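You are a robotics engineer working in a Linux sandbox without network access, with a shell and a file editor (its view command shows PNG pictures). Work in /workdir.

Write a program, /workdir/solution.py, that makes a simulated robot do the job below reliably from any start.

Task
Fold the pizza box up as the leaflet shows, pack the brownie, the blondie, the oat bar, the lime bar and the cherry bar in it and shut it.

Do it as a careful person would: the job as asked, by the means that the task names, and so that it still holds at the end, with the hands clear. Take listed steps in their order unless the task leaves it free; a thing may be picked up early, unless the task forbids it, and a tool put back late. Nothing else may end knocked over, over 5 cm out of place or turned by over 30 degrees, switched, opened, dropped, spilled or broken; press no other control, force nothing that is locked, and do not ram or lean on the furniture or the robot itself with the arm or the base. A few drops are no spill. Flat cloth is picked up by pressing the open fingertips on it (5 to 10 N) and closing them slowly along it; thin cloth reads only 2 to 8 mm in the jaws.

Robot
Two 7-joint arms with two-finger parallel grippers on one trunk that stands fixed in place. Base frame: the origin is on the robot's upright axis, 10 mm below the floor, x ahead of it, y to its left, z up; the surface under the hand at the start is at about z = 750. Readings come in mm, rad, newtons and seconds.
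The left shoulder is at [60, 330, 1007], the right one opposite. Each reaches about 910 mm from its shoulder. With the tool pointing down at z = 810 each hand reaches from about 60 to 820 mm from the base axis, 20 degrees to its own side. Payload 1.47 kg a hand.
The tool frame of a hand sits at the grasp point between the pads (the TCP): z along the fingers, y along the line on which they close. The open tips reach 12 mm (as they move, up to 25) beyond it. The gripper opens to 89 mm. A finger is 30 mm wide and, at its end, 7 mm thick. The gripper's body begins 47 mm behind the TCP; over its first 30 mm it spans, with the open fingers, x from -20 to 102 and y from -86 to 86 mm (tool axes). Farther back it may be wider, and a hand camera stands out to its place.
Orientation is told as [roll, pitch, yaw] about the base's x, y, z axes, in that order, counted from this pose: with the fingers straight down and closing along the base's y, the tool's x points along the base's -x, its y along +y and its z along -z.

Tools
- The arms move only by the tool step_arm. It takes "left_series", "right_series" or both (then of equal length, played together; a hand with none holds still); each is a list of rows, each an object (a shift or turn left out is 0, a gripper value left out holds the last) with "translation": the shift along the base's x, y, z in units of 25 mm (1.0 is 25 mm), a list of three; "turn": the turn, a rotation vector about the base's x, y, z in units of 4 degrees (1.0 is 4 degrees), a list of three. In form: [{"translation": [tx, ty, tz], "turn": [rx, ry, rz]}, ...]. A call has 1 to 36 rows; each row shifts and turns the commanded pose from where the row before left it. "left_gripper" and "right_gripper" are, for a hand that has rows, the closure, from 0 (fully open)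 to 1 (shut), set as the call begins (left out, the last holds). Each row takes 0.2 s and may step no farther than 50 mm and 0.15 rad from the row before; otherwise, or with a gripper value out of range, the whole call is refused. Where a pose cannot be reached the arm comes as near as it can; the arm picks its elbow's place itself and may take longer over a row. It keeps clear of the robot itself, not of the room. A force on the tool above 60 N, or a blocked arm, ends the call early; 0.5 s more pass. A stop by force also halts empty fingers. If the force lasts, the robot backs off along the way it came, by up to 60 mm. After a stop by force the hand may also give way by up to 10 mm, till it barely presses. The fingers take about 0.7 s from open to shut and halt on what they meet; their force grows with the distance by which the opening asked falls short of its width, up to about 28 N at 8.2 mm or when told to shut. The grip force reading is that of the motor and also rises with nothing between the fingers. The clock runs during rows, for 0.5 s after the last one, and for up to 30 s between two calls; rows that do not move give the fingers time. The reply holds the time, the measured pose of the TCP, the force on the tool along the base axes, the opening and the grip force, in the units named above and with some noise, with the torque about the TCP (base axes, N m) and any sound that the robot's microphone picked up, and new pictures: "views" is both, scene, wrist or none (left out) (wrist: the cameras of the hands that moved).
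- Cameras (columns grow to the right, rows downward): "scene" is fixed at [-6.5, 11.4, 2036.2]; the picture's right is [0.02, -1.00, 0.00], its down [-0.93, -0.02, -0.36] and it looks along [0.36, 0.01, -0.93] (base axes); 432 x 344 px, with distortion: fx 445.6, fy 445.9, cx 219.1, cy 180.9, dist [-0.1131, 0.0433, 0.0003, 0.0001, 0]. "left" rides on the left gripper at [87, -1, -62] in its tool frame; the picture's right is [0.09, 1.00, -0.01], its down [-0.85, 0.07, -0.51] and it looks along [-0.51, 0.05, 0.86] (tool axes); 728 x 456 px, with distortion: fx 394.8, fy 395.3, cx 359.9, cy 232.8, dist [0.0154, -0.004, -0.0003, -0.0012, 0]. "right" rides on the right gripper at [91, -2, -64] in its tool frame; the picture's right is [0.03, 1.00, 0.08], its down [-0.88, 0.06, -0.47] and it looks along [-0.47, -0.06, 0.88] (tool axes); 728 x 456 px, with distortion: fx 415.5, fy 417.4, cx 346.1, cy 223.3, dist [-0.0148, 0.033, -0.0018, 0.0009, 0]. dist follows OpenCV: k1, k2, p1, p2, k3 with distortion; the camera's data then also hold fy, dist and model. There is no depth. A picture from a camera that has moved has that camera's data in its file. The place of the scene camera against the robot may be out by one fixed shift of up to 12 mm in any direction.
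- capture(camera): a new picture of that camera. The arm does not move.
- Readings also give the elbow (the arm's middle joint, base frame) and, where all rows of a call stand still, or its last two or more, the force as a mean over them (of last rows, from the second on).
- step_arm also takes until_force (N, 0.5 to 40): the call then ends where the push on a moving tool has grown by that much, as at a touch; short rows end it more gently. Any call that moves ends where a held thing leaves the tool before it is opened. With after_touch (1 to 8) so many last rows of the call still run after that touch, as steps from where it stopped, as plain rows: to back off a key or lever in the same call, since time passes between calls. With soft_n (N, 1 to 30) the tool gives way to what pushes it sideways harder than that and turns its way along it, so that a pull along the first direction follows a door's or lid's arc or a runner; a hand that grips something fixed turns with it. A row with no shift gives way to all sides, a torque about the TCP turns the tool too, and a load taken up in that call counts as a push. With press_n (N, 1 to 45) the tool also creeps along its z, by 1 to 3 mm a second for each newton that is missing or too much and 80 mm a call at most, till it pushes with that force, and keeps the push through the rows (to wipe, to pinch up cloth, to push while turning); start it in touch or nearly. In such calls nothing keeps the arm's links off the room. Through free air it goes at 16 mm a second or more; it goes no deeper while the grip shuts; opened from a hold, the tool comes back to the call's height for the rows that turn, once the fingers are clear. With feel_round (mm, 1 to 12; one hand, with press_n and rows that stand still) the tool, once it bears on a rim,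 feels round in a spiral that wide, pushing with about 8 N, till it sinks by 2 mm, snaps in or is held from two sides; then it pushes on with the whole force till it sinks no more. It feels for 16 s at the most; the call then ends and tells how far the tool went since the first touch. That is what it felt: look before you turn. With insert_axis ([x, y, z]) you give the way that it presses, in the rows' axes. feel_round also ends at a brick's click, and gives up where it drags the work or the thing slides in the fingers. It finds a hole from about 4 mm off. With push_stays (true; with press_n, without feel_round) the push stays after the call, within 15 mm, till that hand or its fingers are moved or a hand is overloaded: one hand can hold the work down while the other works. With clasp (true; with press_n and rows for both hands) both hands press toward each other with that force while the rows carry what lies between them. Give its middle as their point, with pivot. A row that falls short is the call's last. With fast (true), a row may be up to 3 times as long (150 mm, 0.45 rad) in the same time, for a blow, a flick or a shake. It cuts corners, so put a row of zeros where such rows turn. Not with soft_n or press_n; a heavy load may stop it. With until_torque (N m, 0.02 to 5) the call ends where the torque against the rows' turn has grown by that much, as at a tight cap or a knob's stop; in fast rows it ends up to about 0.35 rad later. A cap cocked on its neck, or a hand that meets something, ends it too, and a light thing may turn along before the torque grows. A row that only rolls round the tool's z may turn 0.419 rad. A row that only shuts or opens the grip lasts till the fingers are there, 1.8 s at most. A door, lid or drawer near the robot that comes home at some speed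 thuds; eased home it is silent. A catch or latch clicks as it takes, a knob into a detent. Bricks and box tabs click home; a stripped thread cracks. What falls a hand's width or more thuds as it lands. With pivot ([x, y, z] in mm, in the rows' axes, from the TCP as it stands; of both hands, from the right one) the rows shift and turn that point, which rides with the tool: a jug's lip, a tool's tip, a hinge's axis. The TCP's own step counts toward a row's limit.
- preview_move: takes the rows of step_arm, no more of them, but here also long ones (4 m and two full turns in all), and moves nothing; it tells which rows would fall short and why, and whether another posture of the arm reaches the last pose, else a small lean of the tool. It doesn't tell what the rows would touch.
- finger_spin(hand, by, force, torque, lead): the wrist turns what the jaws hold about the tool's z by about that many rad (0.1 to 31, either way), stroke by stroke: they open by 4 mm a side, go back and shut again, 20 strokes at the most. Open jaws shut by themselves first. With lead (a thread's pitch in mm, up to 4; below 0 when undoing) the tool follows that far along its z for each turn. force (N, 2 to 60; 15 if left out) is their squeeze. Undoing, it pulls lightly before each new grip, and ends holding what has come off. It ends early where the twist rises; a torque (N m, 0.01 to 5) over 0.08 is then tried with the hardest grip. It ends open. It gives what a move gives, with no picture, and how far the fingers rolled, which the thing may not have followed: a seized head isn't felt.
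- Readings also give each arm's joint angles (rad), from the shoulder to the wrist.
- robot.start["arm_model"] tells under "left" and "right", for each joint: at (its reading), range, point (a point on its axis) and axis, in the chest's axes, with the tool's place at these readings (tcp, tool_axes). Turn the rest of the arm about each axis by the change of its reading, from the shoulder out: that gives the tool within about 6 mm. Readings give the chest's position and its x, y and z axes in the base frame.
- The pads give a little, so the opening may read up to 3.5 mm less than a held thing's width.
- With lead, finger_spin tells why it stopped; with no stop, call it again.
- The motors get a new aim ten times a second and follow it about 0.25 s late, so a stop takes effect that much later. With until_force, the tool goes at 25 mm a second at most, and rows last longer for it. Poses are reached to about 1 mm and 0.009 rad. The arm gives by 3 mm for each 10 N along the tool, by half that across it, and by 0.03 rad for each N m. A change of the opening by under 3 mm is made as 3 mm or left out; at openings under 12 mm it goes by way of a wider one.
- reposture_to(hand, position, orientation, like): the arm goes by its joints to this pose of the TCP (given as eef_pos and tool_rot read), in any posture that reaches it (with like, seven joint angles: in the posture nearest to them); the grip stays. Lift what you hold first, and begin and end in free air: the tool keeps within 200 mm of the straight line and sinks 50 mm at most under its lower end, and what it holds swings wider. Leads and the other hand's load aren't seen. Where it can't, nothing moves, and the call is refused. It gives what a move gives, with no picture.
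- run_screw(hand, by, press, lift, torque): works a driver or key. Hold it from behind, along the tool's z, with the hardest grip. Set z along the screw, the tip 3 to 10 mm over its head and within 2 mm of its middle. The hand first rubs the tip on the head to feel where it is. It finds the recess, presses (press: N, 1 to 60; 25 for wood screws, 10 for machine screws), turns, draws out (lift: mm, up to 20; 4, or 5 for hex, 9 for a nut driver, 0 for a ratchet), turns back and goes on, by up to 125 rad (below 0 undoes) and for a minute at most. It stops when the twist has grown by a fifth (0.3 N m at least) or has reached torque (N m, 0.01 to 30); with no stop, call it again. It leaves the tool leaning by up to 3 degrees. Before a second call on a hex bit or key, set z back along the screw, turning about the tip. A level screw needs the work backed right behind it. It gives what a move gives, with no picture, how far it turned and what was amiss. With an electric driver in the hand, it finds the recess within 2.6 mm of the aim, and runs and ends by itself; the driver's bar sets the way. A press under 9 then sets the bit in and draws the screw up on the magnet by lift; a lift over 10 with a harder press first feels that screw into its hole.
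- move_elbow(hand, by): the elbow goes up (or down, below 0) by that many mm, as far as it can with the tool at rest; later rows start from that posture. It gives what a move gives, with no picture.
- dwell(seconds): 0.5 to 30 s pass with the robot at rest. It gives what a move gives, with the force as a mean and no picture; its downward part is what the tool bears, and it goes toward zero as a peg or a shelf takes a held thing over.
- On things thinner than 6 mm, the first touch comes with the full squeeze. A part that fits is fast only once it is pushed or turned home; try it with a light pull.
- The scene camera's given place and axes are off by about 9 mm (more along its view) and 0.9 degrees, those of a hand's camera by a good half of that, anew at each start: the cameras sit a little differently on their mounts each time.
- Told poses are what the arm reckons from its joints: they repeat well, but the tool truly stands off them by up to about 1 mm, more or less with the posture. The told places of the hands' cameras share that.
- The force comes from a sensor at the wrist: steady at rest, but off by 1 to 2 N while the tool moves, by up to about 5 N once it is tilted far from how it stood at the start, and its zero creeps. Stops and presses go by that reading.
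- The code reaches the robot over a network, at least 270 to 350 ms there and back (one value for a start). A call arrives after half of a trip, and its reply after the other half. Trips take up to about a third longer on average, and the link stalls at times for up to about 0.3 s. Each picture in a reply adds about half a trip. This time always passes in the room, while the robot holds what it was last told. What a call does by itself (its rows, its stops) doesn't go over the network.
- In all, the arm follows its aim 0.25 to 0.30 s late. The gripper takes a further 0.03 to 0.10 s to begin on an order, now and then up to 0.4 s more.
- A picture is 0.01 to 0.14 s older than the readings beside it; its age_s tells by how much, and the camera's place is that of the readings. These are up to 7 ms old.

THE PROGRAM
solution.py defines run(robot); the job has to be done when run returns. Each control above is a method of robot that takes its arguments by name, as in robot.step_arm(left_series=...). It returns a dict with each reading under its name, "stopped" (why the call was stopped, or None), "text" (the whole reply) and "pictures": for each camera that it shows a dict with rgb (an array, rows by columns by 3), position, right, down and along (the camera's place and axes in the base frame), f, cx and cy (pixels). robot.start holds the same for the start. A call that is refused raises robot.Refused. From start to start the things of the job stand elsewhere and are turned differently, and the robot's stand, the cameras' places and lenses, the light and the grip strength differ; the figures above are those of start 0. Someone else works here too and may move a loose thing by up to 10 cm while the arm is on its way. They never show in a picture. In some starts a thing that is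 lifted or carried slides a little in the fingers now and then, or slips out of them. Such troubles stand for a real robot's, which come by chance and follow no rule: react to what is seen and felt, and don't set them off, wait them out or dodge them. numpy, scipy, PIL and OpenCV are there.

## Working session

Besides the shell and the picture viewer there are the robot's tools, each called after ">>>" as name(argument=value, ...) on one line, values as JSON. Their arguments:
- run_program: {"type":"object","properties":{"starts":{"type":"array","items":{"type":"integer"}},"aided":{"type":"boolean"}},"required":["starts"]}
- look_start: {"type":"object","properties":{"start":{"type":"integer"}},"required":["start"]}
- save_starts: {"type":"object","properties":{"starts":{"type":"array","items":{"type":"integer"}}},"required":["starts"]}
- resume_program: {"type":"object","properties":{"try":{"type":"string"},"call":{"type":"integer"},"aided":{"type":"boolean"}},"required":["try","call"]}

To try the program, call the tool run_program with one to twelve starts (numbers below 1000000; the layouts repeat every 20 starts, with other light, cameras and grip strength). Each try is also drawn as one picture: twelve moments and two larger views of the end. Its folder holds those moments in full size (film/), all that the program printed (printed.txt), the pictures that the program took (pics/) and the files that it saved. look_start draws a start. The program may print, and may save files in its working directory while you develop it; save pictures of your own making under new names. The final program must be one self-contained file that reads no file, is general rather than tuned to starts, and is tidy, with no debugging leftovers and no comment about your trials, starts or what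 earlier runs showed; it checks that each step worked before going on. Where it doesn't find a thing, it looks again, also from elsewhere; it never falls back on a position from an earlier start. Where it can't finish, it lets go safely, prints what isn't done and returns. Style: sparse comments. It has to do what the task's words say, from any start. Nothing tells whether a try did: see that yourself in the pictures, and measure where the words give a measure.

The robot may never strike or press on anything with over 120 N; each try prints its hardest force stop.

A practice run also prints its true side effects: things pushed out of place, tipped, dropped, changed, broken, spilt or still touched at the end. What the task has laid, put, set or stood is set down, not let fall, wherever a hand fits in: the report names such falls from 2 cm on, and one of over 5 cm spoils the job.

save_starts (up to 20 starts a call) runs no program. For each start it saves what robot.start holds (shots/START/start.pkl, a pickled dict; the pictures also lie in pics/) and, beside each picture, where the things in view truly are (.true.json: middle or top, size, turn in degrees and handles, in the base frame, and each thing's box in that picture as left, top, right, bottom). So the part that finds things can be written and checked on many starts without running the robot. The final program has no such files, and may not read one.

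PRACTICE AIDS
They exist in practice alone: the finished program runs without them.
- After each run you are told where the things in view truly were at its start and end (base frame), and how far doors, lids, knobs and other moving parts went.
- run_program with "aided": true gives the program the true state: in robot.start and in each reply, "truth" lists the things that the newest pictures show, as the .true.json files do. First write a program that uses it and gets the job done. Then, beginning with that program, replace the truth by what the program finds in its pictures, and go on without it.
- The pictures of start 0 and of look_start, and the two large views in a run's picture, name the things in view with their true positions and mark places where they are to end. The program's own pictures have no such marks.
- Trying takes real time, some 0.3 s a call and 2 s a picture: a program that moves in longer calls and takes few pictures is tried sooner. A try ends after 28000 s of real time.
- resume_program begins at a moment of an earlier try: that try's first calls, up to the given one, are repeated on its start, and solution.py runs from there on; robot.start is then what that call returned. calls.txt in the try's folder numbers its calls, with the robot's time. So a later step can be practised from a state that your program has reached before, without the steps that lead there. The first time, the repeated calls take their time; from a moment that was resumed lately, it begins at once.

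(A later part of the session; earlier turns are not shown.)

```bash
cd /workdir && cat dev/fold.py
```

```text
SIDES = (('near', -1), ('far', 1))


def both_of(part):
    return [f'{at} {part}' for at, _ in SIDES]


class Finger:
    """Poses for a shut hand that works with its fingers' narrow side, on a line out from a hinge of the box."""

    def __init__(self, job, hand, hinge, out, yaw, length=0.0, aside=(0, 0)):
        self.job, self.hand, self.length, self.yaw = job, hand, length, yaw
        self.hinge, self.out, self.aside = vec(*hinge), vec(*out), vec(*aside)

    def at(self, distance, z, lean=0.0, push=(0, 0)):
        """The tip's inner edge so far out from the hinge; push is the force inward and downward."""
        box = self.job.box
        pose = box.pose((*(self.hinge + self.out * distance), z), self.yaw, self.out * lean + self.aside, -15 * self.out)
        give = self.give(push)
        return pose - give * 36 / max(36, np.linalg.norm(give[:3]))

    def give(self, push):
        return self.job.arms.give(self.hand, self.job.box.axes @ vec(*self.out * push[0], push[1]))

    def beside(self, z):
        return self.at(self.length + 5, z)

    def on_edge(self, angle, force, down=0.0):
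        """Presses the panel's cut edge toward the hinge, so that friction carries it up to this angle."""
        c, s, lift = cosd(angle), sind(angle), 5 * min(1, angle / 9)
        return self.at(self.length * c + 1.5 * s, 1.5 + self.length * s - 1.5 * c, -2,
                       (force * c + lift * s, force * s - lift * c + down))

    def on_face(self, angle, down=0.0):
        """Pushes the raised panel from outside."""
        c, s, radius = cosd(angle), sind(angle), self.length - 9.5
        if angle >= 90:
            return self.at(radius * c, 1.5 + radius * s, min((angle - 90) / 5, 8), (0, down))
        below, lean, push = (np.interp(angle, (12, 30, 50, 80), v) for v in ((7, 9, 12, 12), (3, 8, 6, 0), (12, 10, 5, 4)))
        return self.at(self.length * c + 1.5 * s, np.clip(self.length * s - below, 2.5, radius), lean, (push, 0))

    def sweep(self, start, end):
        return [self.on_face(t) for t in (12, 20, 30, 40, 50, 60, *range(75, 180, 15)) if start <= t <= end]

    def push(self):
        """The force with which the hand pushes inward and downward."""
        force = self.job.arms.force(self.hand) @ self.job.box.axes
        return vec(force[:2] @ self.out, force[2])


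class Folding(Scene):
    def across(self, x, y, length=0.0):
        return Finger(self, self.front, (-x, y), (-1, 0), 0, length), Finger(self, self.rear, (x, y), (1, 0), 180, length)

    def from_front(self, y, length=0.0):
        return Finger(self, self.front, (0, y), (0, -1), -270, length)

    def from_rear(self, y, length=0.0):
        return Finger(self, self.rear, (0, y), (0, 1), 270, length)

    def together(self, fingers, poses, **options):
        paths = {finger.hand: poses(finger) for finger in fingers}
        return self.arms.both(*[dict(zip(paths, station)) for station in zip(*paths.values())], **options)

    def hover(self, *fingers):
        self.approach(lambda: {finger.hand: finger.beside(90) for finger in fingers})

    def lower(self, *fingers):
        """Brings the fingertips down beside the panels' edges."""
        self.together(fingers, lambda finger: [finger.beside(70), finger.beside(42)], step=20)
        self.together(fingers, lambda finger: [finger.beside(7)], until_force=6)
        self.arms.settle(*[finger.hand for finger in fingers])

    def press(self, finger, force, lean=10):
        z = CARD + 30 * sind(lean)
        self.arms.move(finger.hand, finger.at(0, 90, lean), finger.at(0, 60, lean))
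        self.arms.move(finger.hand, finger.at(0, z + 7, lean), step=12)
        self.arms.move(finger.hand, finger.at(0, z, lean, (0, 0.7 * force)), step=5)
        self.arms.bear(finger.hand, force)
        self.anchor = finger.hand, self.box.local(self.arms.tip(finger.hand))

    def follow(self):
        """Shifts the box's frame by as much as the finger that holds it down has been pushed aside."""
        hand, spot = self.anchor
        self.box.origin[:2] += (self.arms.tip(hand) - self.box.world(spot))[:2]

    def pry(self, panels, angle, force, holder=None):
        """Lifts flat panels by their edges till a finger fits under them. Tells whether they came along."""
        a = self.arms
        self.lower(*panels)
        self.together(panels, lambda panel: [panel.at(panel.length + 4, -1, -2), panel.on_edge(0, 0, 3), panel.on_edge(0, 5, 3)], step=4)
        self.note('edge')
        loaded = {panel.hand: panel.on_edge(0, force, 3) for panel in panels}
        rest = dict(a.aim)
        if holder:
            loaded[holder.hand] = rest[holder.hand] - holder.give((force / 2, 0))
        a.both(loaded, step=4)
        self.note('loaded')
        self.together(panels, lambda panel: [panel.on_edge(t, force * np.interp(t, (14, 32), (1, 0.9 if holder else 0.75)))
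                                             for t in np.linspace(0, angle, 15)], step=8)
        carried = min(panel.push()[0] for panel in panels) > 3
        self.note('pry')
        self.together(panels, lambda panel: [panel.on_edge(angle, 0.7 * force)] * 6 + [
            panel.on_edge(angle, 0.3 * force), panel.at(panel.length, panel.length * sind(angle) - 5), panel.beside(14)], step=8)
        if holder:
            a.move(holder.hand, rest[holder.hand], step=4)
            self.follow()
        self.note('released')
        return carried

    def crease(self, pair):
        force = min(40, *(35 / np.linalg.norm(panel.give((1, 0))[:3]) for panel in pair))
        self.hover(*pair)
        self.pry(pair, 42, force)

    def fold_over(self, panel, most, force):
        """Folds a raised panel far over and lets the crease set, since it springs back nearly half way."""
        a = self.arms
        a.move(panel.hand, *panel.sweep(12, most - 5), panel.on_face(most, force), step=8)
        self.robot.dwell(seconds=2.5)
        self.note('flat', True)
        a.move(panel.hand, *panel.sweep(60, most - 5)[::-1], panel.at(30, 75), step=15)

    def fold_in(self, panel, holder, most, force, press=True):
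        if press:
            self.press(holder, 42)
        self.lift(panel.hand, z=70)
        self.arms.move(panel.hand, *[panel.at(panel.length + 7, z, 3) for z in (70, 40, 20, 10, 5, 2.5)])
        self.fold_over(panel, most, force)

    def lift(self, *hands, z=90):
        a = self.arms
        here = {hand: a.measured(hand) for hand in hands}
        a.both(here, {hand: here[hand] + vec(0, 0, max(0, z - self.box.local(a.tip(hand))[2]), 0, 0, 0) for hand in hands})
        a.settle(*hands)

    def stations(self, front, rear):
        return {self.front: self.box.pose(front[:3], front[3]), self.rear: self.box.pose(rear[:3], rear[3])}

    def slide_blank(self, attempt):
        """Takes the blank between the fingertips by its ends and slides it to where there is room to fold it."""
        a = self.arms
        ends = (Finger(self, self.front, (0, -192), (0, -1), -90), Finger(self, self.rear, (0, 351.5), (0, 1), 90))
        goal = work_place(self.box, self.edge, self.busy, [a.shoulder(self.front), a.shoulder(self.rear)])
        a.both(self.stations((0, -90, 170, -90), (0, 250, 170, 90)))
        for _ in range(4):
            self.hover(*ends)
            start = self.box
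            if apart(start, goal) < 7:
                return
            self.lower(*ends)
            self.together(ends, lambda end: [end.at(4, 0.4, -2), end.at(0, 0.4, -2, (5, 0))], step=3)
            path = []
            for k in np.linspace(0, 1, int(apart(start, goal) / 20) + 2)[1:]:
                self.box = Frame(*(start.origin + k * (goal.origin - start.origin)), start.yaw + k * (goal.yaw - start.yaw),
                                 start.mirror)
                path.append({end.hand: end.at(0, 0.4, -2, (5, 0)) for end in ends})
            if a.both(*path, touch=True, until_force=14):
                self.box = start
                self.lift(*HANDS)
            else:
                self.together(ends, lambda end: [end.at(4, 1), end.at(5, 30)], step=8)
        raise Failure('the blank does not follow the fingers')

    def fold_sides(self, attempt):
        sides = self.across(SIDE_X, 0, WALL)
        self.arms.both(self.stations((-120, -110, 150, 0), (120, 170, 150, 180)))
        self.crease(sides)
        for side, holder in zip(sides, self.across(35, 0)[::-1]):
            self.lift(holder.hand)
            self.fold_in(side, holder, 163, 27)
        self.lift(*HANDS, z=110)
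        self.folds.update(dict.fromkeys(both_of('side'), 97))
        self.folds.update(dict.fromkeys(both_of('front ear') + both_of('back ear'), -35))
        self.locate(*self.folds)

    def turn_ear(self, hand, end, s):
        def pose(angle, z=20):
            normal = vec(s * cosd(angle), end * sind(angle))
            p = vec(s * SIDE_X, end * EAR_Y) + 38 * vec(-s * sind(angle), end * cosd(angle))
            return self.box.pose((*(p + normal * (1.5 + np.abs(normal) @ (15, 6))), z), 180 * end)

        a = self.arms
        a.move(hand, pose(-75, 75))
        a.move(hand, pose(-75), step=14)
        a.move(hand, *[pose(t) for t in range(-60, 121, 15)], pose(135, 15), pose(150, 10), pose(163, 9), *[pose(172, 9)] * 7)
        self.note('ear flat')
        a.move(hand, pose(160, 10), pose(140, 15), pose(120), pose(100), pose(80), pose(60), pose(60, 75))

    def fold_ears(self, attempt):
        self.approach(lambda: self.stations((-130, -120, 110, -180), (60, 200, 110, 270)), *self.folds)
        for hand, holder, end, part in ((self.front, self.from_rear(55), -1, 'front ear'),
                                        (self.rear, self.from_front(-55), 1, 'back ear')):
            self.lift(hand)
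            self.arms.move(hand, self.box.pose((-100, 150 * end, 90), 180 * end))
            self.press(holder, 40)
            for at, s in SIDES:
                self.turn_ear(hand, end, s)
                self.folds[f'{at} {part}'] = 95
        self.lift(self.front)
        self.approach(lambda: self.stations((0, -110, 130, -270), (0, 130, 130, 270)), *self.folds)

    def square_sides(self):
        for _, s in SIDES[::-1]:
            self.arms.move(self.front, *[self.box.pose((s * x, -60, z), -270, off=(-6 * s, 0)) for x, z in (
                (108, 75), (108, 34), (92, 34), (86, 34), (86, 34), (100, 34), (100, 75))], step=20)
        self.folds.update(dict.fromkeys(both_of('side'), 92))

    def raise_front(self, attempt):
        a, wall, holder = self.arms, self.from_front(TOP_Y, 53), self.from_rear(35)
        self.press(holder, 48)
        self.square_sides()
        self.hover(wall)
        self.anchor = holder.hand, self.box.local(a.tip(holder.hand))
        self.pry([wall], 44, 21, holder)
        a.move(self.front, wall.at(59, 5, 8), step=10)
        self.note('pried')
        a.move(self.front, *[wall.at(92 * cosd(t) - WALL, 80 * sind(t), min(4 + t, 15))
                             for t in (4, 10, 16, 22, 30, 40, 50, 60, 70, 80, 90)], step=10)
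        self.note('raised')

    def roll_inner_wall(self, attempt):
        a, hand = self.arms, self.front
        outside, inside = (Finger(self, hand, (0, 0), (0, s), -270) for s in (-1, 1))
        a.move(hand, outside.at(80, 72, 8), outside.at(72, 65, 6), outside.at(60, 62, 8), inside.at(-76, 57, -8), step=4)
        self.note('over')
        a.move(hand, *[inside.at(y, z, 0, (0, f)) for y, z, f in (
            (-76, 53, 8), (-75, 49, 10), (-74, 44, 8), (-70, 34, 6), (-65, 20, 3), (-62, 8, 2))],
            inside.at(-58, 3, -2, (0, 3)), step=3)
        self.note('low')
        a.move(hand, inside.at(-66, 3, -1, (6, 0)), inside.at(-69, 3.5, -1, (10, 0)), inside.at(-80, 4, -1), step=1.5)
        gaps = [np.inf]
        for _ in range(7):
            self.follow()
            gaps.append(self.box.local(a.tip(hand))[1] + 68.3)
            self.note('home %.1f' % gaps[-1])
            if gaps[-1] < 3 and gaps[-2] - gaps[-1] < 1:
                break
            a.move(hand, inside.at(gaps[-1] - 85, 4, -1, (min(40, inside.push()[0] + 3), 0)), step=1.5)
        a.move(hand, inside.at(-65, 8), inside.at(-40, 12), inside.at(-40, 80), step=10)
        self.folds.update(front=90, top=75, inner=105)
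        self.approach(lambda: {hand: self.box.pose((0, -87, 90), -270)}, 'front')
        top = Finger(self, hand, (0, -102), (0, 1), -270)
        a.move(hand, top.at(0, 58), step=15)
        a.move(hand, top.at(0, 52, 0, (0, 10)), top.at(0, 51, 0, (0, 30)), step=2)
        self.note('latched')
        self.lift(*HANDS)
        self.folds.update(front=90, top=90, inner=90)
        self.approach(lambda: self.stations((0, -110, 130, -270), (0, 130, 130, 270)), 'front')

    def crease_wings(self, attempt):
        self.arms.both(self.stations((-140, -40, 150, 0), (140, 240, 150, 180)))
        self.crease(self.across(WING_X, 240, 40))
        self.lift(*HANDS)
        self.folds.update(dict.fromkeys(both_of('wing'), 20))

    def raise_back(self, attempt):
        a, lid, back, holder = self.arms, self.from_rear(LID_Y, 212), self.from_rear(FLOOR_Y), self.from_front(-30)
        a.both(self.stations((-100, 0, 130, -90), (100, 370, 120, 270)))
        self.hover(lid, holder)
        self.press(holder, 42, 6)
        self.pry([lid], 24, 12, holder)
        a.move(self.rear, lid.at(219, 4, 8), step=10)
        self.note('under', True)
        a.move(self.rear, *[back.at(250 * cosd(t), 238 * sind(t), min(8 + 2 * t, 22))
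                            for t in (1, 3, 6, 10, 15, *range(20, 101, 10), 104)], step=15)
        self.note('back', True)
        a.move(self.rear, *[back.at(250 * cosd(t), 238 * sind(t), 22) for t in (85, 70, 55, 45)], back.at(240, 170, 10),
               back.at(295, 170, 10), step=25)
        self.folds.update(back=31, lid=8)
        self.locate('back', 'lid', *both_of('wing'))

    def fold_flap(self, attempt):
        """Presses the lid down so that the flap lands on a leaning finger, which then folds it over."""
        a, flap, back, holder = self.arms, self.from_rear(FLAP_Y, 39), self.from_rear(FLOOR_Y), self.from_front(208)
        a.move(self.rear, back.at(280, 250), back.at(140, 250),
               *[back.at(215 * cosd(t) - 30, 5 + 215 * sind(t), 8) for t in (55, 45, 35, 25, 15, 6)], step=25)
        a.move(self.rear, back.at(185, 8, 8), step=8)
        self.note('lid down', True)
        a.move(self.front, a.measured(self.front), self.from_front(0).at(0, 170, 10), holder.at(0, 170, 10), step=20)
        self.press(holder, 8)
        a.move(self.rear, back.at(190, 90, 8), flap.at(60, 70, 22))
        a.move(self.front, holder.at(0, 20, 10), step=4)
        a.move(self.rear, flap.at(50, 25, 22), flap.at(32, 13, 22), step=10)
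        self.note('die', True)
        a.move(self.front, holder.at(0, 8.2, 10, (0, 34)), step=3)
        a.bear(self.front, 44)
        self.note('stamped', True)
        a.move(self.rear, *flap.sweep(30, 135), flap.on_face(138, 4), step=8)
        self.robot.dwell(seconds=1.5)
        self.note('flat', True)
        a.move(self.rear, *flap.sweep(60, 130)[::-1], flap.at(30, 75), step=15)
        self.folds.update(flap=77)

    def fold_wings(self, attempt):
        a = self.arms
        near, far = self.across(WING_X, 245, 40)
        a.move(self.rear, far.at(-40, 110))
        self.press(self.across(32, 265)[1], 42)
        self.lift(self.front, z=130)
        a.move(self.front, near.at(47, 130))
        self.fold_in(near, self.across(32, 265)[1], 170, 10, False)
        self.fold_in(far, self.across(32, 215)[0], 170, 10)
        self.lift(self.rear, z=240)
        lid = self.across(32, 215)[0]
        a.move(self.front, *[lid.at(0, z, 10) - np.r_[self.box.axes[:, 1] * z / 2, 0, 0, 0] for z in (9, 130)], step=12)
        self.folds.update(dict.fromkeys(both_of('wing'), 96), back=22, lid=3)
        self.lift(self.front, z=200)
        self.approach(lambda: self.stations((0, -40, 200, -270), (0, 300, 280, 270)), 'back', 'lid', 'flap', *both_of('wing'))

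    def shut_lid(self, attempt):
        """One hand swings the lid over while the other stands on the front wall and guides the flap in."""
        a, lid = self.arms, self.from_rear(FLOOR_Y)
        guide = self.from_front(-81)

        def behind(back, fold, radius=156, down=0):
            t = back + fold
            lean = np.interp(t, (90, 150), (22, 6))
            along = max(t, 90 - lean)
            p = (48.2 * vec(cosd(back), sind(back)) + (radius + 18) * vec(cosd(t), sind(t))
                 + 1.5 * vec(sind(t), 1 - cosd(t)) - 18 * vec(cosd(along), sind(along)))
            return lid.at(*p, lean, (0, down))

        a.both(self.stations((0, -110, 220, -270), (0, 300, 280, 270)), openings=dict.fromkeys(HANDS, 0))
        self.approach(lambda: {self.front: guide.at(0, 110, 18), self.rear: lid.at(280, 200, 10)}, 'back')
        a.move(self.front, guide.at(0, 60, 18), step=15)
        a.settle(self.front)
        a.move(self.front, guide.at(0, 55, 18, (0, 10)), step=4)
        a.move(self.rear, lid.at(275, 45, 20), behind(15, 0), step=20)
        a.move(self.rear, behind(22, 0), behind(30, 6), *[behind(b, 12) for b in (40, 50, 60, 70, 80, 89)], behind(90, 22), step=15)
        a.move(self.rear, *[behind(90, t, 60 / sind(t)) for t in (25, 30, 40, 50, 60)], step=5, until_force=15)
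        self.note('lid 60')
        a.move(self.rear, *[behind(90, t, 68, 4) for t in (70, 76, 82)], step=3, until_force=18)
        self.note('lid 82')
        a.move(self.front, guide.at(4, 62, 18), guide.at(120, 90, 18))
        a.move(self.rear, behind(90, 90, 72, 5), step=2)
        self.robot.dwell(seconds=4)
        self.note('lid 90')
        a.move(self.rear, behind(90, 80, 72), behind(90, 30, 100), step=6)
        self.folds.update(dict.fromkeys(['back', 'lid', 'flap'] + both_of('wing'), 90))
        self.approach(lambda: self.stations((-110, -110, 150, 0), (110, 140, 150, 180)), 'lid')
```

```bash
cd /workdir && cat dev/scene.py dev/spot.py dev/pack.py
```

```text
CAMERAS = HANDS + ('scene',)
SIGN = {'left': 1, 'right': -1}


def apart(a, b):
    """How far the box's corners lie from each other in two frames."""
    corners = lifted(rectangle(-135, 135, -190, 350), 0)
    return np.linalg.norm(a.world(corners) - b.world(corners), axis=1).max()


class Scene:
    """Finds the box and what stands round it, and keeps track of its place and folds."""

    def __init__(self, robot):
        self.robot, self.arms = robot, Arms(robot)
        self.mounts = {camera: np.zeros(6) for camera in CAMERAS}
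        self.cameras, self.folds = CAMERAS, {}
        self.box = self.slab = self.edge = self.busy = self.leaflet = None
        self.front, self.rear = 'right', 'left'

    def look(self, cameras=None):
        return [View(c, {**self.arms.last, **self.robot.capture(camera=c)}, self.mounts[c]) for c in cameras or self.cameras]

    def overview(self, attempt=0):
        x, y = ((330, 0), (400, -110), (400, 110))[attempt % 3]
        poses = {hand: vec(x, y + 170 * s, 1100, 12, 0, 0) for hand, s in SIGN.items()}
        return poses

    def find_blank(self, views):
        fits = []
        for mirror in (1, -1):
            mounts = {hand: np.zeros(6) for hand in HANDS}
            for view in views:
                view.correct(mounts[view.camera])
            fits.append(fit_box(views, guess_box(views, 742, mirror, {}), {}, reach=25, mounts=mounts, level=True))
        frame, _, outlines = max(fits, key=lambda fit: agreement(fit[2]))
        if agreement(outlines) < 0.65:
            raise Failure('the flat box is not to be seen')
        self.box = frame
        self.front, self.rear = HANDS[::-frame.mirror]

    def feel_table(self):
        a, F, levels = self.arms, self.box, []
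        for hand, y, yaw in ((self.front, -20, -270), (self.rear, 240, 270)):
            a.move(hand, F.pose((0, y, 150), yaw), F.pose((0, y, 30), yaw), step=25)
            if not a.move(hand, F.pose((0, y, -15), yaw), step=1.5, touch=True, until_force=3):
                raise Failure('the table is not where it was seen')
            levels.append(a.tip(hand)[2] - CARD + 0.3)
            a.move(hand, F.pose((0, y, 150), yaw))
        if np.ptp(levels) > 3:
            raise Failure('the hands felt the table at different heights')
        F.origin[2] = np.mean(levels)

    def survey(self, attempt):
        """Views the blank from four sides, which also shows how the cameras sit, and feels the table's height."""
        a = self.arms
        for hand, pose in self.overview(attempt).items():
            a.reposture(hand, pose)
        a.both(dict(a.aim), openings=dict.fromkeys(HANDS, 0))
        *views, fixed = self.look(CAMERAS)
        self.find_blank(views)
        x, y = np.clip(self.box.world((0, 80, 0))[:2], (380, -100), (520, 100))
        for dx, dy, z, lean_x, lean_y, yaw in ((0, 200, 1060, 0, 8, 90), (50, 150, 1020, -8, 0, 180), (0, 200, 930, 0, 0, 270)):
            a.both({hand: vec(x + dx, y + dy * s, z, lean_x, lean_y * s, yaw * s) for hand, s in SIGN.items()})
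            views += self.look(HANDS)
        mounts = {hand: np.zeros(6) for hand in HANDS}
        self.box, _, outlines = fit_box(views, self.box, {}, reach=20, mounts=mounts, level=True)
        if min(agreement(outlines[:2]), agreement(outlines[-2:])) < 0.65:
            raise Failure('the box moved while it was viewed')
        self.feel_table()
        self.box = fit_box(views, self.box, {}, reach=8, mounts=mounts)[0]
        self.mounts.update(mounts)
        self.cameras = CAMERAS if self.align(fixed) else HANDS
        views = views[:6] + [fixed] * ('scene' in self.cameras)
        self.slab = find_slab(views, self.box)
        if self.slab.quality < 0.4:
            raise Failure('the slab is not to be seen')
        self.edge, self.leaflet = near_edge(views, self.box), leaflet_foot(views, self.slab)
        self.busy = clutter(views, self.box, self.slab, self.edge)

    def align(self, view):
        """Finds how the fixed camera sits from where it sees the blank."""
        view.correct(np.zeros(6))
        middle = (0, 80, 0)
        seen = guess_box([view], self.box.origin[2], self.box.mirror, {}).world(middle)
        for shift in (np.zeros(3), view.axes @ (self.box.world(middle) - seen)):
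            mounts = {view.camera: np.r_[shift, 0, 0, 0]}
            if agreement(fit_box([view], self.box, {}, reach=30, mounts=mounts, fixed=True)[2]) > 0.75:
                self.mounts.update(mounts)
                return True
        return False

    def locate(self, *free):
        self.box, self.folds, outlines = fit_box(self.look(), self.box, self.folds, free)
        return outlines

    def approach(self, station, *free):
        """Takes hands to the poses that station gives, again if the box turns out to lie elsewhere."""
        for _ in range(4):
            before = self.box
            self.arms.both(station())
            self.locate(*free)
            if apart(before, self.box) < 8:
                return
        raise Failure('the box does not lie still')


def rectangle(x0, x1, y0, y1):
    return vec((x0, y0), (x1, y0), (x1, y1), (x0, y1))


def strongest_line(field, nearest, farthest):
    """A frame on the line across the table along which the field is highest."""
    along = vec(0, 1, 0) * np.arange(-550, 450, 10.0)[:, None]
    lines = [Frame(x, 0, 0, yaw) for x in np.arange(nearest, farthest, CELL) for yaw in np.arange(-16, 16.1, 0.5)]
    cells = (np.array([line.world(along)[:, :2] for line in lines]) - TABLE[0, 0]) / CELL
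    return lines[np.argmax(np.nanmean(sample(field, cells[..., ::-1]), 1))]


def near_edge(views, box):
    field = from_above(views, box.origin[2], lambda rgb: np.tanh(np.hypot(slopes(4 * light(rgb), 1.0)[0],
                                                                         slopes(8 * tint(rgb), 1.0)[0])))
    field[covered(box, {}, 12)] = np.nan
    return strongest_line(field, 175, max(200, box.origin[0] - 40))


def leaflet_foot(views, slab):
    field = from_above(views, slab.place[2] - SLAB_HEIGHT, lambda rgb: np.tanh(slopes(4 * light(rgb), 1.0)[0]))
    return strongest_line(field * (slab.frame.local(lifted(TABLE, 0))[..., 0] > 0), slab.place[0], slab.place[0] + 200)


def covered(box, folds, margin):
    """The table's cells under the box."""
    image = np.zeros(TABLE.shape[:2], np.uint8)
    for polygon in box_polygons(folds):
        cv2.fillPoly(image, [np.int32((box.world(polygon)[:, :2] - TABLE[0, 0])[:, ::-1] / CELL + 0.5)], 1)
    return cv2.distanceTransform(1 - image, cv2.DIST_L2, 5) * CELL <= margin


def clutter(views, box, slab, edge):
    busy = from_above(views, box.origin[2], lambda rgb: np.hypot(*slopes(light(rgb), 0.7)) > 0.16) > 0.45
    busy &= ~covered(box, {}, 16) & (edge.local(lifted(TABLE, 0))[..., 0] > 20) & (slab.distance(TABLE) > 25)
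    busy = cv2.morphologyEx(np.uint8(busy), cv2.MORPH_CLOSE, np.ones((9, 9)))
    return np.float32(busy + 4 * (slab.distance(TABLE) < 2))


def work_place(box, edge, busy, shoulders):
    """The nearest frame in which the box leaves the hands room and lies in easy reach of both."""
    room = [rectangle(-150, 150, -160, 310), rectangle(-178, 178, -25, 25), rectangle(-165, 165, 215, 295),
            rectangle(-95, 95, -240, 400), rectangle(-55, 55, -345, 490)]
    options = []
    for yaw in np.r_[np.arange(-16, 17, 2.0), box.yaw]:
        frame = Frame(0, 0, 0, yaw, box.mirror)

        def at(x, y):
            return TABLE + frame.world((x, y, 0))[:2]

        cost = 0.5 * cv2.filter2D(busy, -1, stamp(room, frame, 261), borderType=cv2.BORDER_CONSTANT)
        for x, y in ((-115, -130), (-100, 330)):
            cost += np.maximum(0, -edge.local(lifted(at(x, y), 0))[..., 0]) ** 2 / 10
        for shoulder, x, y in ((0, 0, 185), (0, -145, 240), (0, 135, -100), (1, 155, 0), (1, 145, 275)):
            cost += np.maximum(0, np.linalg.norm(at(x, y) - shoulders[shoulder], axis=-1) - 630) ** 2 / 200
        cost += ((TABLE[..., 0] - 440) / 50) ** 2 + (yaw / 8) ** 2 + np.linalg.norm(TABLE - box.origin[:2], axis=-1) / 60
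        options.append((cost.min(), *TABLE.reshape(-1, 2)[cost.argmin()], box.origin[2], yaw))
    return Frame(*min(options)[1:], box.mirror)


BARS = 5
SLOTS = ((31, 2), (31, -48), (31, 52), (-31, -30), (-31, 34))


def hand_points(opening):
    """Corners of the fingers, the gripper's body and its camera, in tool axes."""
    tip, half = tip_reach(opening), opening / 2
    parts = [(x, half + out, tip - back) for x in (-15, 0, 15) for out, back in ((0, 0), (7, 0), (9, 15), (16, 22), (22, 40))]
    parts += [(x, half + 42, -47) for x in (-20, 20)] + [(x, 25, z) for x, z in ((102, -47), (120, -80), (-45, -110))]
    return np.array([(x, s * y, z) for x, y, z in parts for s in (-1, 1)])


class Grasp:
    """A hold on two sides of a bar; the hand may lean about its closing line, away from its camera."""

    def __init__(self, hand, bar, yaw, lean):
        self.hand, self.bar, self.yaw, self.lean = hand, bar, yaw, lean
        self.opening = bar.size[0] + 14

    def pose(self, place, yaw):
        """The pose that holds the bar level with its foot at place."""
        return Frame(*place, yaw).pose((-4 * sind(self.lean), 0, 4 + 15 * sind(self.lean)), lean=(self.lean, 0),
                                       opening=self.bar.size[0])

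    def above(self, height):
        return self.pose(self.bar.place + (0, 0, height), self.yaw)


class Job(Folding):
    def __init__(self, robot):
        super().__init__(robot)
        self.packed = []

    def parked(self, hand):
        return vec(380, 240 * SIGN[hand], 1050, 6, 0, 0)

    def loose_bars(self, views):
        table = self.box.origin[2]
        allowed = ((self.slab.distance(TABLE) < 130) & ~covered(self.box, self.folds, 10)
                   & (self.leaflet.local(lifted(TABLE, 0))[..., 0] < -10))
        bars = []
        for spot in bar_spots(views, table + SLAB_HEIGHT, allowed, BARS + 3 - len(self.packed)):
            bar = fit_bar(views, vec(*spot, table + SLAB_HEIGHT * (self.slab.distance(spot) < 3)))
            if bar.quality > 0.5 and all(other.distance(bar.place) > 10 for other in bars):
                bars.append(bar)
        return sorted(bars, key=lambda bar: -bar.quality)[:BARS - len(self.packed)]

    def clearance(self, grasp, bars):
        pose = grasp.above(0)
        points = pose[:3] + hand_points(grasp.opening) @ axes_of(pose).T
        x, y, z = self.box.local(points).T
        rim_height = np.maximum(53, (y - FLOOR_Y) * np.tan(np.radians(self.folds.get('back', 0))) + 50)
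        gaps = [0.5 * z - self.leaflet.local(points)[:, 0] - 8,
                np.max([np.abs(x) - 90, np.abs(y - 110) - 205, z - rim_height], 0) - 3]
        gaps += [np.maximum(bar.distance(points), 3 * (points[:, 2] - bar.place[2] - bar.size[2]))
                 for bar in bars if bar is not grasp.bar]
        return np.min(gaps)

    def choose_grasp(self, bars):
        a, options = self.arms, []
        for bar, (hand, s), quarter, lean in product(bars, SIGN.items(), range(4), (0, 10, 18, 26, 34)):
            azimuth = a.azimuth(hand, bar.place)
            twist = (s * (bar.frame.yaw + 90 * quarter - azimuth)) % 360
            grasp = Grasp(hand, bar, azimuth + s * twist, lean)
            pose = grasp.above(0)
            stretch = np.linalg.norm(pose[:2] - 260 * axes_of(pose)[:2, 2] - a.shoulder(hand))
            if 25 < twist < 325 and stretch < 695:
                gap = self.clearance(grasp, bars)
                options.append((min(gap, 10) - lean / 8 - stretch / 100 - abs(twist - 180) / 300, gap, len(options), grasp))
        if not options or max(options)[1] < -3:
            raise Failure('no bar can be reached')
        return max(options)[3]

    def squeeze(self, grasp):
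        """Shuts the fingers in small steps till they hold the bar lightly."""
        a, opening = self.arms, grasp.bar.size[0] + 0.5
        for _ in range(7):
            force = a.grip(grasp.hand, opening)
            self.note('grip %.1f' % (opening - grasp.bar.size[0]))
            if force > 2.2:
                return
            a.grip(grasp.hand, opening + 4)
            opening -= np.clip((3.3 - force) / 1.6, 0.7, 1.8)
        raise Failure('the fingers found no bar')

    def pack_one(self, grasp):
        a, hand, F = self.arms, grasp.hand, self.box
        a.move(hand, grasp.pose(F.world((110, np.clip(F.local(grasp.bar.place)[1], -150, 150), 230)), grasp.yaw),
               opening=grasp.opening)
        a.move(hand, grasp.above(150), grasp.above(60))
        bar = fit_bar(self.look(), grasp.bar.place)
        self.note('hover', bar=bar)
        if bar.quality < 0.5 or np.linalg.norm(bar.place - grasp.bar.place) > 6:
            a.move(hand, grasp.above(200))
            return
        grasp.yaw += wrap(bar.frame.yaw - grasp.yaw, 90)
        grasp.bar = bar
        a.move(hand, grasp.above(28))
        a.settle(hand)
        a.move(hand, grasp.above(0), until_force=4)
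        self.squeeze(grasp)
        x, y = SLOTS[len(self.packed)]
        flip = grasp.lean > 5 and y > 10
        yaw = F.yaw + F.mirror * ((270 if flip else 90) if hand == self.rear else (-90 if flip else -270))
        high = F.origin[2] + 66 - bar.place[2]
        a.move(hand, grasp.above(high), grasp.pose(F.world((170, 0, 66)), grasp.yaw), step=20)
        a.move(hand, *[grasp.pose(F.world((x, min(y, 10), 66)), t) for t in np.linspace(grasp.yaw, yaw, 6)],
               grasp.pose(F.world((x, y, 66)), yaw), step=20)
        self.locate('back')
        F = self.box
        a.move(hand, grasp.pose(F.world((x, y, 36)), yaw), step=12)
        a.settle(hand)
        a.move(hand, grasp.pose(F.world((x, y, CARD)), yaw), until_force=7)
        self.note('set')
        a.grip(hand, a.opening(hand) + 8)
        a.move(hand, grasp.pose(F.world((x, y, 40)), yaw), step=10)
        a.move(hand, grasp.pose(F.world((x, y, 130)), yaw))
        self.packed.append(fit_bar(self.look(), F.world((x, y, CARD))))
        self.note('packed', bar=self.packed[-1])
        a.move(hand, grasp.pose(F.world((x, y, 230)), yaw))

    def pack(self, attempt):
        for _ in range(2 * BARS):
            if len(self.packed) == BARS:
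                return
            self.arms.both({hand: self.parked(hand) for hand in HANDS}, openings=dict.fromkeys(HANDS, FULL_OPEN))
            self.pack_one(self.choose_grasp(self.loose_bars(self.look())))
        raise Failure('not all bars could be packed')
```

```bash
cd /workdir && cat dev/aid.py dev/dbg.py dev/mka.sh dev/st.py dev/lab.py dev/mont.py
```

```text
import pickle, traceback
REC = []
def squash(r):
    r = {k: v for k, v in r.items() if k not in ('text', 'arm_model')}
    r['pictures'] = {c: dict(p, rgb=cv2.imencode('.png', p['rgb'])[1]) for c, p in r['pictures'].items()}
    return r

class Dev(Job):
    cheat = True; stage = ''; T = {}; quiet = ()
    def look(self, cameras=None):
        rs = [(c, {**self.arms.last, **self.robot.capture(camera=c)}) for c in cameras or self.cameras]
        self.T = {t['name']: t for c, r in rs for t in r.get('truth') or []}
        REC.append(dict(stage=self.stage, shots=[(c, squash(r)) for c, r in rs], T=self.T, mounts=dict(self.mounts), folds=dict(self.folds),
                        box=self.box and (*self.box.origin, self.box.yaw, self.box.mirror), state=self.state(), time=self.arms.last['time_s']))
        return [View(c, r, self.mounts[c]) for c, r in rs]
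    def state(self):
        f = lambda F: F and (*F.origin, F.yaw, F.mirror)
        b = lambda B: B and (*B.place, B.frame.yaw, tuple(B.size))
        return dict(edge=f(self.edge), leaflet=f(self.leaflet), slab=b(self.slab), packed=[b(x) for x in self.packed], cameras=self.cameras)
    def locate(self, *free, **kw):
        before, folds = self.box, dict(self.folds)
        out = super().locate(*free, **kw)
        REC[-1]['free'] = free
        G = true_frame(self.T, self.box.origin[2])
        print('  L%d t=%.0f ok %.2f' % (len(REC) - 1, self.arms.last['time_s'], agreement(out)), 'moved %.1f' % apart(before, self.box),
              G and 'err %s %.1f' % (G.local(self.box.origin)[:2], self.box.yaw - G.yaw), self.changes())
        if self.cheat:
            self.folds = folds
            if G and apart(G, self.box) > 3: self.box = G
        return out
    told = {}
    def changes(self):
        now = {s: self.T['pizza box ' + n]['now'] for n, s in SHORT.items() if 'pizza box ' + n in self.T}
        new = {s: v for s, v in now.items() if abs(v - self.told.get(s, 0)) > 1.5}
        self.told = {**self.told, **new}
        return ' '.join('%s=%.0f' % kv for kv in new.items())
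    def note(self, tag, look=False, bar=None):
        a, F = self.arms, self.box
        if look: self.look()
        elif bar is None and not tag.startswith('grip') and 'truth' in self.robot.start: self.T = truth(self.robot, [self.front if tag in ('pried', 'raised', 'over', 'low', 'home', 'latched', 'lid 60', 'lid 82') else self.rear])
        if bar is not None:
            T = [t for n, t in self.T.items() if not n.startswith('pizza')]
            t = min(T, key=lambda t: np.linalg.norm(bar.place[:2] - t['centre'][:2])) if T else None
            print(' ', tag, F.local(bar.place), 'q %.2f' % bar.quality, t and (t['name'], bar.place[:2] - t['centre'][:2], round(wrap(bar.frame.yaw - t['yaw'], 90)), bar.size[::2] - t['size'][::2]))
        elif tag.startswith('grip'): print('  ', tag, '%.1f' % max(a.last[h + '_grasp_force'] for h in HANDS), end='')
        else: print(' ', tag, *['%s F%s' % (F.local(a.tip(h)), np.int32(np.round(a.force(h) @ F.axes))) for h in (self.front, self.rear) if F.local(a.tip(h))[2] < 85], self.changes(), [l for l in a.last['text'].split('\n') if 'heard' in l] or '')

def dev_run(job, names):
    try:
        for n in names.split():
            job.stage = n; print(n); getattr(job, n)(0)
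            if n in WANT and not WANT[n](job.told): raise Failure('truth says %s failed %s' % (n, job.told))
            if n == 'survey':
                G = true_frame(job.T); print('  err', G.local(job.box.origin), job.cameras, 'slab', job.slab.place, job.slab.size, round(job.slab.quality, 2), 'edge', job.edge.origin[0], job.edge.yaw, 'leaflet', job.leaflet.origin[0], job.leaflet.yaw)
    except Exception as e:
        print('FAILED', repr(e)[:300], [(f.name, f.lineno) for f in traceback.extract_tb(e.__traceback__)], [l[:400] for l in job.arms.last['text'].split('\n') if 'reach' in l]); job.note('failed', True)
    pickle.dump(REC, open('rec.pkl', 'wb'))
ALL = 'survey slide_blank fold_sides fold_ears raise_front roll_inner_wall crease_wings raise_back fold_flap fold_wings pack shut_lid'


def restore(robot, r):
    j = Dev(robot); a = j.arms; s = r['state']
    a.aim = {h: a.aim[h] - a.give(h, a.force(h)) for h in HANDS}
    j.mounts = {c: vec(*m) for c, m in r['mounts'].items()}; j.folds = dict(r['folds']); j.box = Frame(*r['box'])
    j.front, j.rear = HANDS[::-j.box.mirror]
    j.edge, j.leaflet, j.slab, j.cameras = Frame(*s['edge']), Frame(*s['leaflet']), Block(*s['slab']), s['cameras']
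    j.packed = [Block(*b) for b in s['packed']]; j.busy = np.float32(4 * (j.slab.distance(TABLE) < 2))
    return j

WANT = dict(fold_sides=lambda t: min(t.get('Ls', 0), t.get('Rs', 0)) > 75, roll_inner_wall=lambda t: t.get('wt', 0) + t.get('iw', 0) > 170)


np.set_printoptions(precision=1, suppress=True, linewidth=200)
PIV = {'back wall': (0, 91.5), 'front wall': (0, -91.5), 'left side': (-86.5, 0), 'right side': (86.5, 0)}
PIV2 = {'lid': (0, 139.7), 'lid flap': (0, 313), 'left lid wing': (-81.7, 226.5), 'right lid wing': (81.7, 226.5)}
SHORT = {'left side': 'Ls', 'right side': 'Rs', 'left front ear': 'Lfe', 'right front ear': 'Rfe', 'left back ear': 'Lbe', 'right back ear': 'Rbe', 'front wall': 'fw', 'wall top': 'wt',
         'inner wall': 'iw', 'back wall': 'bw', 'lid': 'lid', 'left lid wing': 'Lw', 'right lid wing': 'Rw', 'lid flap': 'fl'}

def truth(robot, cams=('scene',)):
    T = {}
    for c in cams:
        for t in robot.capture(camera=c).get('truth') or []: T[t['name']] = t
    return T

def angles(T):
    return ' '.join('%s=%.1f' % (s, T['pizza box ' + n]['now']) for n, s in SHORT.items() if 'pizza box ' + n in T and abs(T['pizza box ' + n]['now']) > .7)

def true_frame(T, z=None):
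    A = []; B = []
    if 'pizza box' in T: A.append((0, 0)); B.append(T['pizza box']['centre'][:2])
    piv = dict(PIV)
    if abs(T.get('pizza box back wall', {}).get('now', 9)) < 2 and abs(T.get('pizza box lid', {}).get('now', 9)) < 2: piv.update(PIV2)
    for n, q in piv.items():
        if 'pizza box ' + n in T: A.append(q); B.append(T['pizza box ' + n]['pivot'][:2])
    if len(A) < 2: return None
    A = np.array(A, float); B = np.array(B, float)
    a = (A - A.mean(0)) @ [1, 1j]; b = (B - B.mean(0)) @ [1, 1j]
    w = np.angle((b * a.conj()).sum())
    c = B.mean(0) @ [1, 1j] - np.exp(1j * w) * (A.mean(0) @ [1, 1j])
    w = np.degrees(w)
    return Frame(c.real, c.imag, T['pizza box']['foot_top_z'][0] if z is None else z, wrap(w, 180), 1 if abs(w) < 90 else -1)

def preview(a, hand, *poses):
    rows = []; here = a.aim[hand]
    for pose in poses:
        n = int(abs(pose[5] - here[5]) // 90 + 1)
        for p in [here + (pose - here) * i / n for i in range(1, n + 1)]:
            rows.append({'translation': ((p[:3] - here[:3]) / 25).tolist(), 'turn': (Rotation.from_matrix(axes_of(p) @ axes_of(here).T).as_rotvec(degrees=True) / 4).tolist()}); here = p
    return a.robot.preview_move(**{hand + '_series': rows})

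#!/bin/bash
cd /workdir; dev/mk.sh core model view see bars spot scene fold pack dbg aid
# usage: st.py run index -> STATE literal on stdout; the call number of that look on stderr
import sys,pickle,re,numpy as np
np.set_printoptions(legacy='1.25')
r=pickle.load(open(f'/workdir/runs/{sys.argv[1]}/rec.pkl','rb'))[int(sys.argv[2])]
print('STATE =',repr(dict(state=r['state'],folds=r['folds'],box=r['box'],mounts={c:m.tolist() for c,m in r['mounts'].items()})))
L=open(f'/workdir/runs/{sys.argv[1]}/calls.txt').read().split('\n')
print(r['stage'],r['time'],[l[:70] for l in L if (m:=re.search(r'([\d.]+) ?s',l)) and abs(float(m[1])-r['time'])<1.3],file=sys.stderr)
import sys,pickle,glob,time; sys.path.insert(0,'/workdir/dev')
from shots import load
import os
for _f in ('core','dbg','model','view','see','bars','spot'):
    if os.path.exists(f'/workdir/dev/{_f}.py'): exec(compile(open(f'/workdir/dev/{_f}.py').read(),_f,'exec'))
def recs(path): return pickle.load(open(path+'/rec.pkl','rb'))
def tru(r): return {t['name']:t for t in r.get('truth') or []}
NAMES=('brownie','blondie','oat bar','lime bar','cherry bar')
def shot(i):
    s,T=load(i); F=true_frame(T); F.origin[2]-=.3; M=pickle.load(open('/workdir/dev/mounts.pkl','rb'))[i]
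    for k in range(i%20,80,20):
        for n,t in load(k)[1].items(): T.setdefault(n,t)
    return [View(c,s,M[c]) for c in ('left','right','scene')],F,T
def draw(o,F,folds,scale=1):
    im=np.uint8(o.view.picture['rgb'])[:,:,::-1].copy()
    im=cv2.resize(im,None,fx=scale,fy=scale,interpolation=cv2.INTER_AREA if scale<1 else cv2.INTER_CUBIC)
    m=getattr(o,'matched',np.ones(len(o.flat),bool))
    for p,k in zip(o.view.project(o.points(F,folds)),m): cv2.circle(im,tuple(np.int32(((p+.5)*scale-.5)*8)),9,(255,0,0) if k else (0,0,255),-1,cv2.LINE_AA,3)
    return im if o.view.camera=='scene' else im[::-1,::-1]
def sheet(ims,cols,path='/workdir/v/b.png'):
    W=max(i.shape[1] for i in ims);H=max(i.shape[0] for i in ims)
    ims=[cv2.copyMakeBorder(np.ascontiguousarray(i),0,H-i.shape[0],0,W-i.shape[1],0) for i in ims]
    while len(ims)%cols: ims.append(np.zeros_like(ims[0]))
    cv2.imwrite(path,np.vstack([np.hstack(ims[i:i+cols]) for i in range(0,len(ims),cols)]))
def views_of(r,mounts=None):
    out=[]
    for c,s in r['shots']:
        s=dict(s,pictures={k:dict(p,rgb=cv2.imdecode(p['rgb'],1)) for k,p in s['pictures'].items()})
        out.append(View(c,s,(mounts or r['mounts'])[c]))
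    return out
import sys,cv2,numpy as np
# usage: mont.py out cols scale flip files...
out,cols,scale,flip=sys.argv[1],int(sys.argv[2]),float(sys.argv[3]),int(sys.argv[4])
ims=[]
for f in sys.argv[5:]:
    im=cv2.imread(f)
    if flip and 'scene' not in f: im=im[::-1,::-1].copy()
    if ims: s=H/im.shape[0]
    else: s=scale
    im=cv2.resize(im,None,fx=s,fy=s,interpolation=cv2.INTER_AREA if s<1 else cv2.INTER_CUBIC)
    if not ims: H=im.shape[0]
    cv2.putText(im,f.split('/')[-1][:-4],(3,14),0,0.5,(0,255,255),1)
    ims.append(im)
W=max(i.shape[1] for i in ims);H=max(i.shape[0] for i in ims)
ims=[cv2.copyMakeBorder(i,0,H-i.shape[0],0,W-i.shape[1],0) for i in ims]
while len(ims)%cols: ims.append(np.zeros_like(ims[0]))
cv2.imwrite(out,np.vstack([np.hstack(ims[i:i+cols]) for i in range(0,len(ims),cols)]))
```

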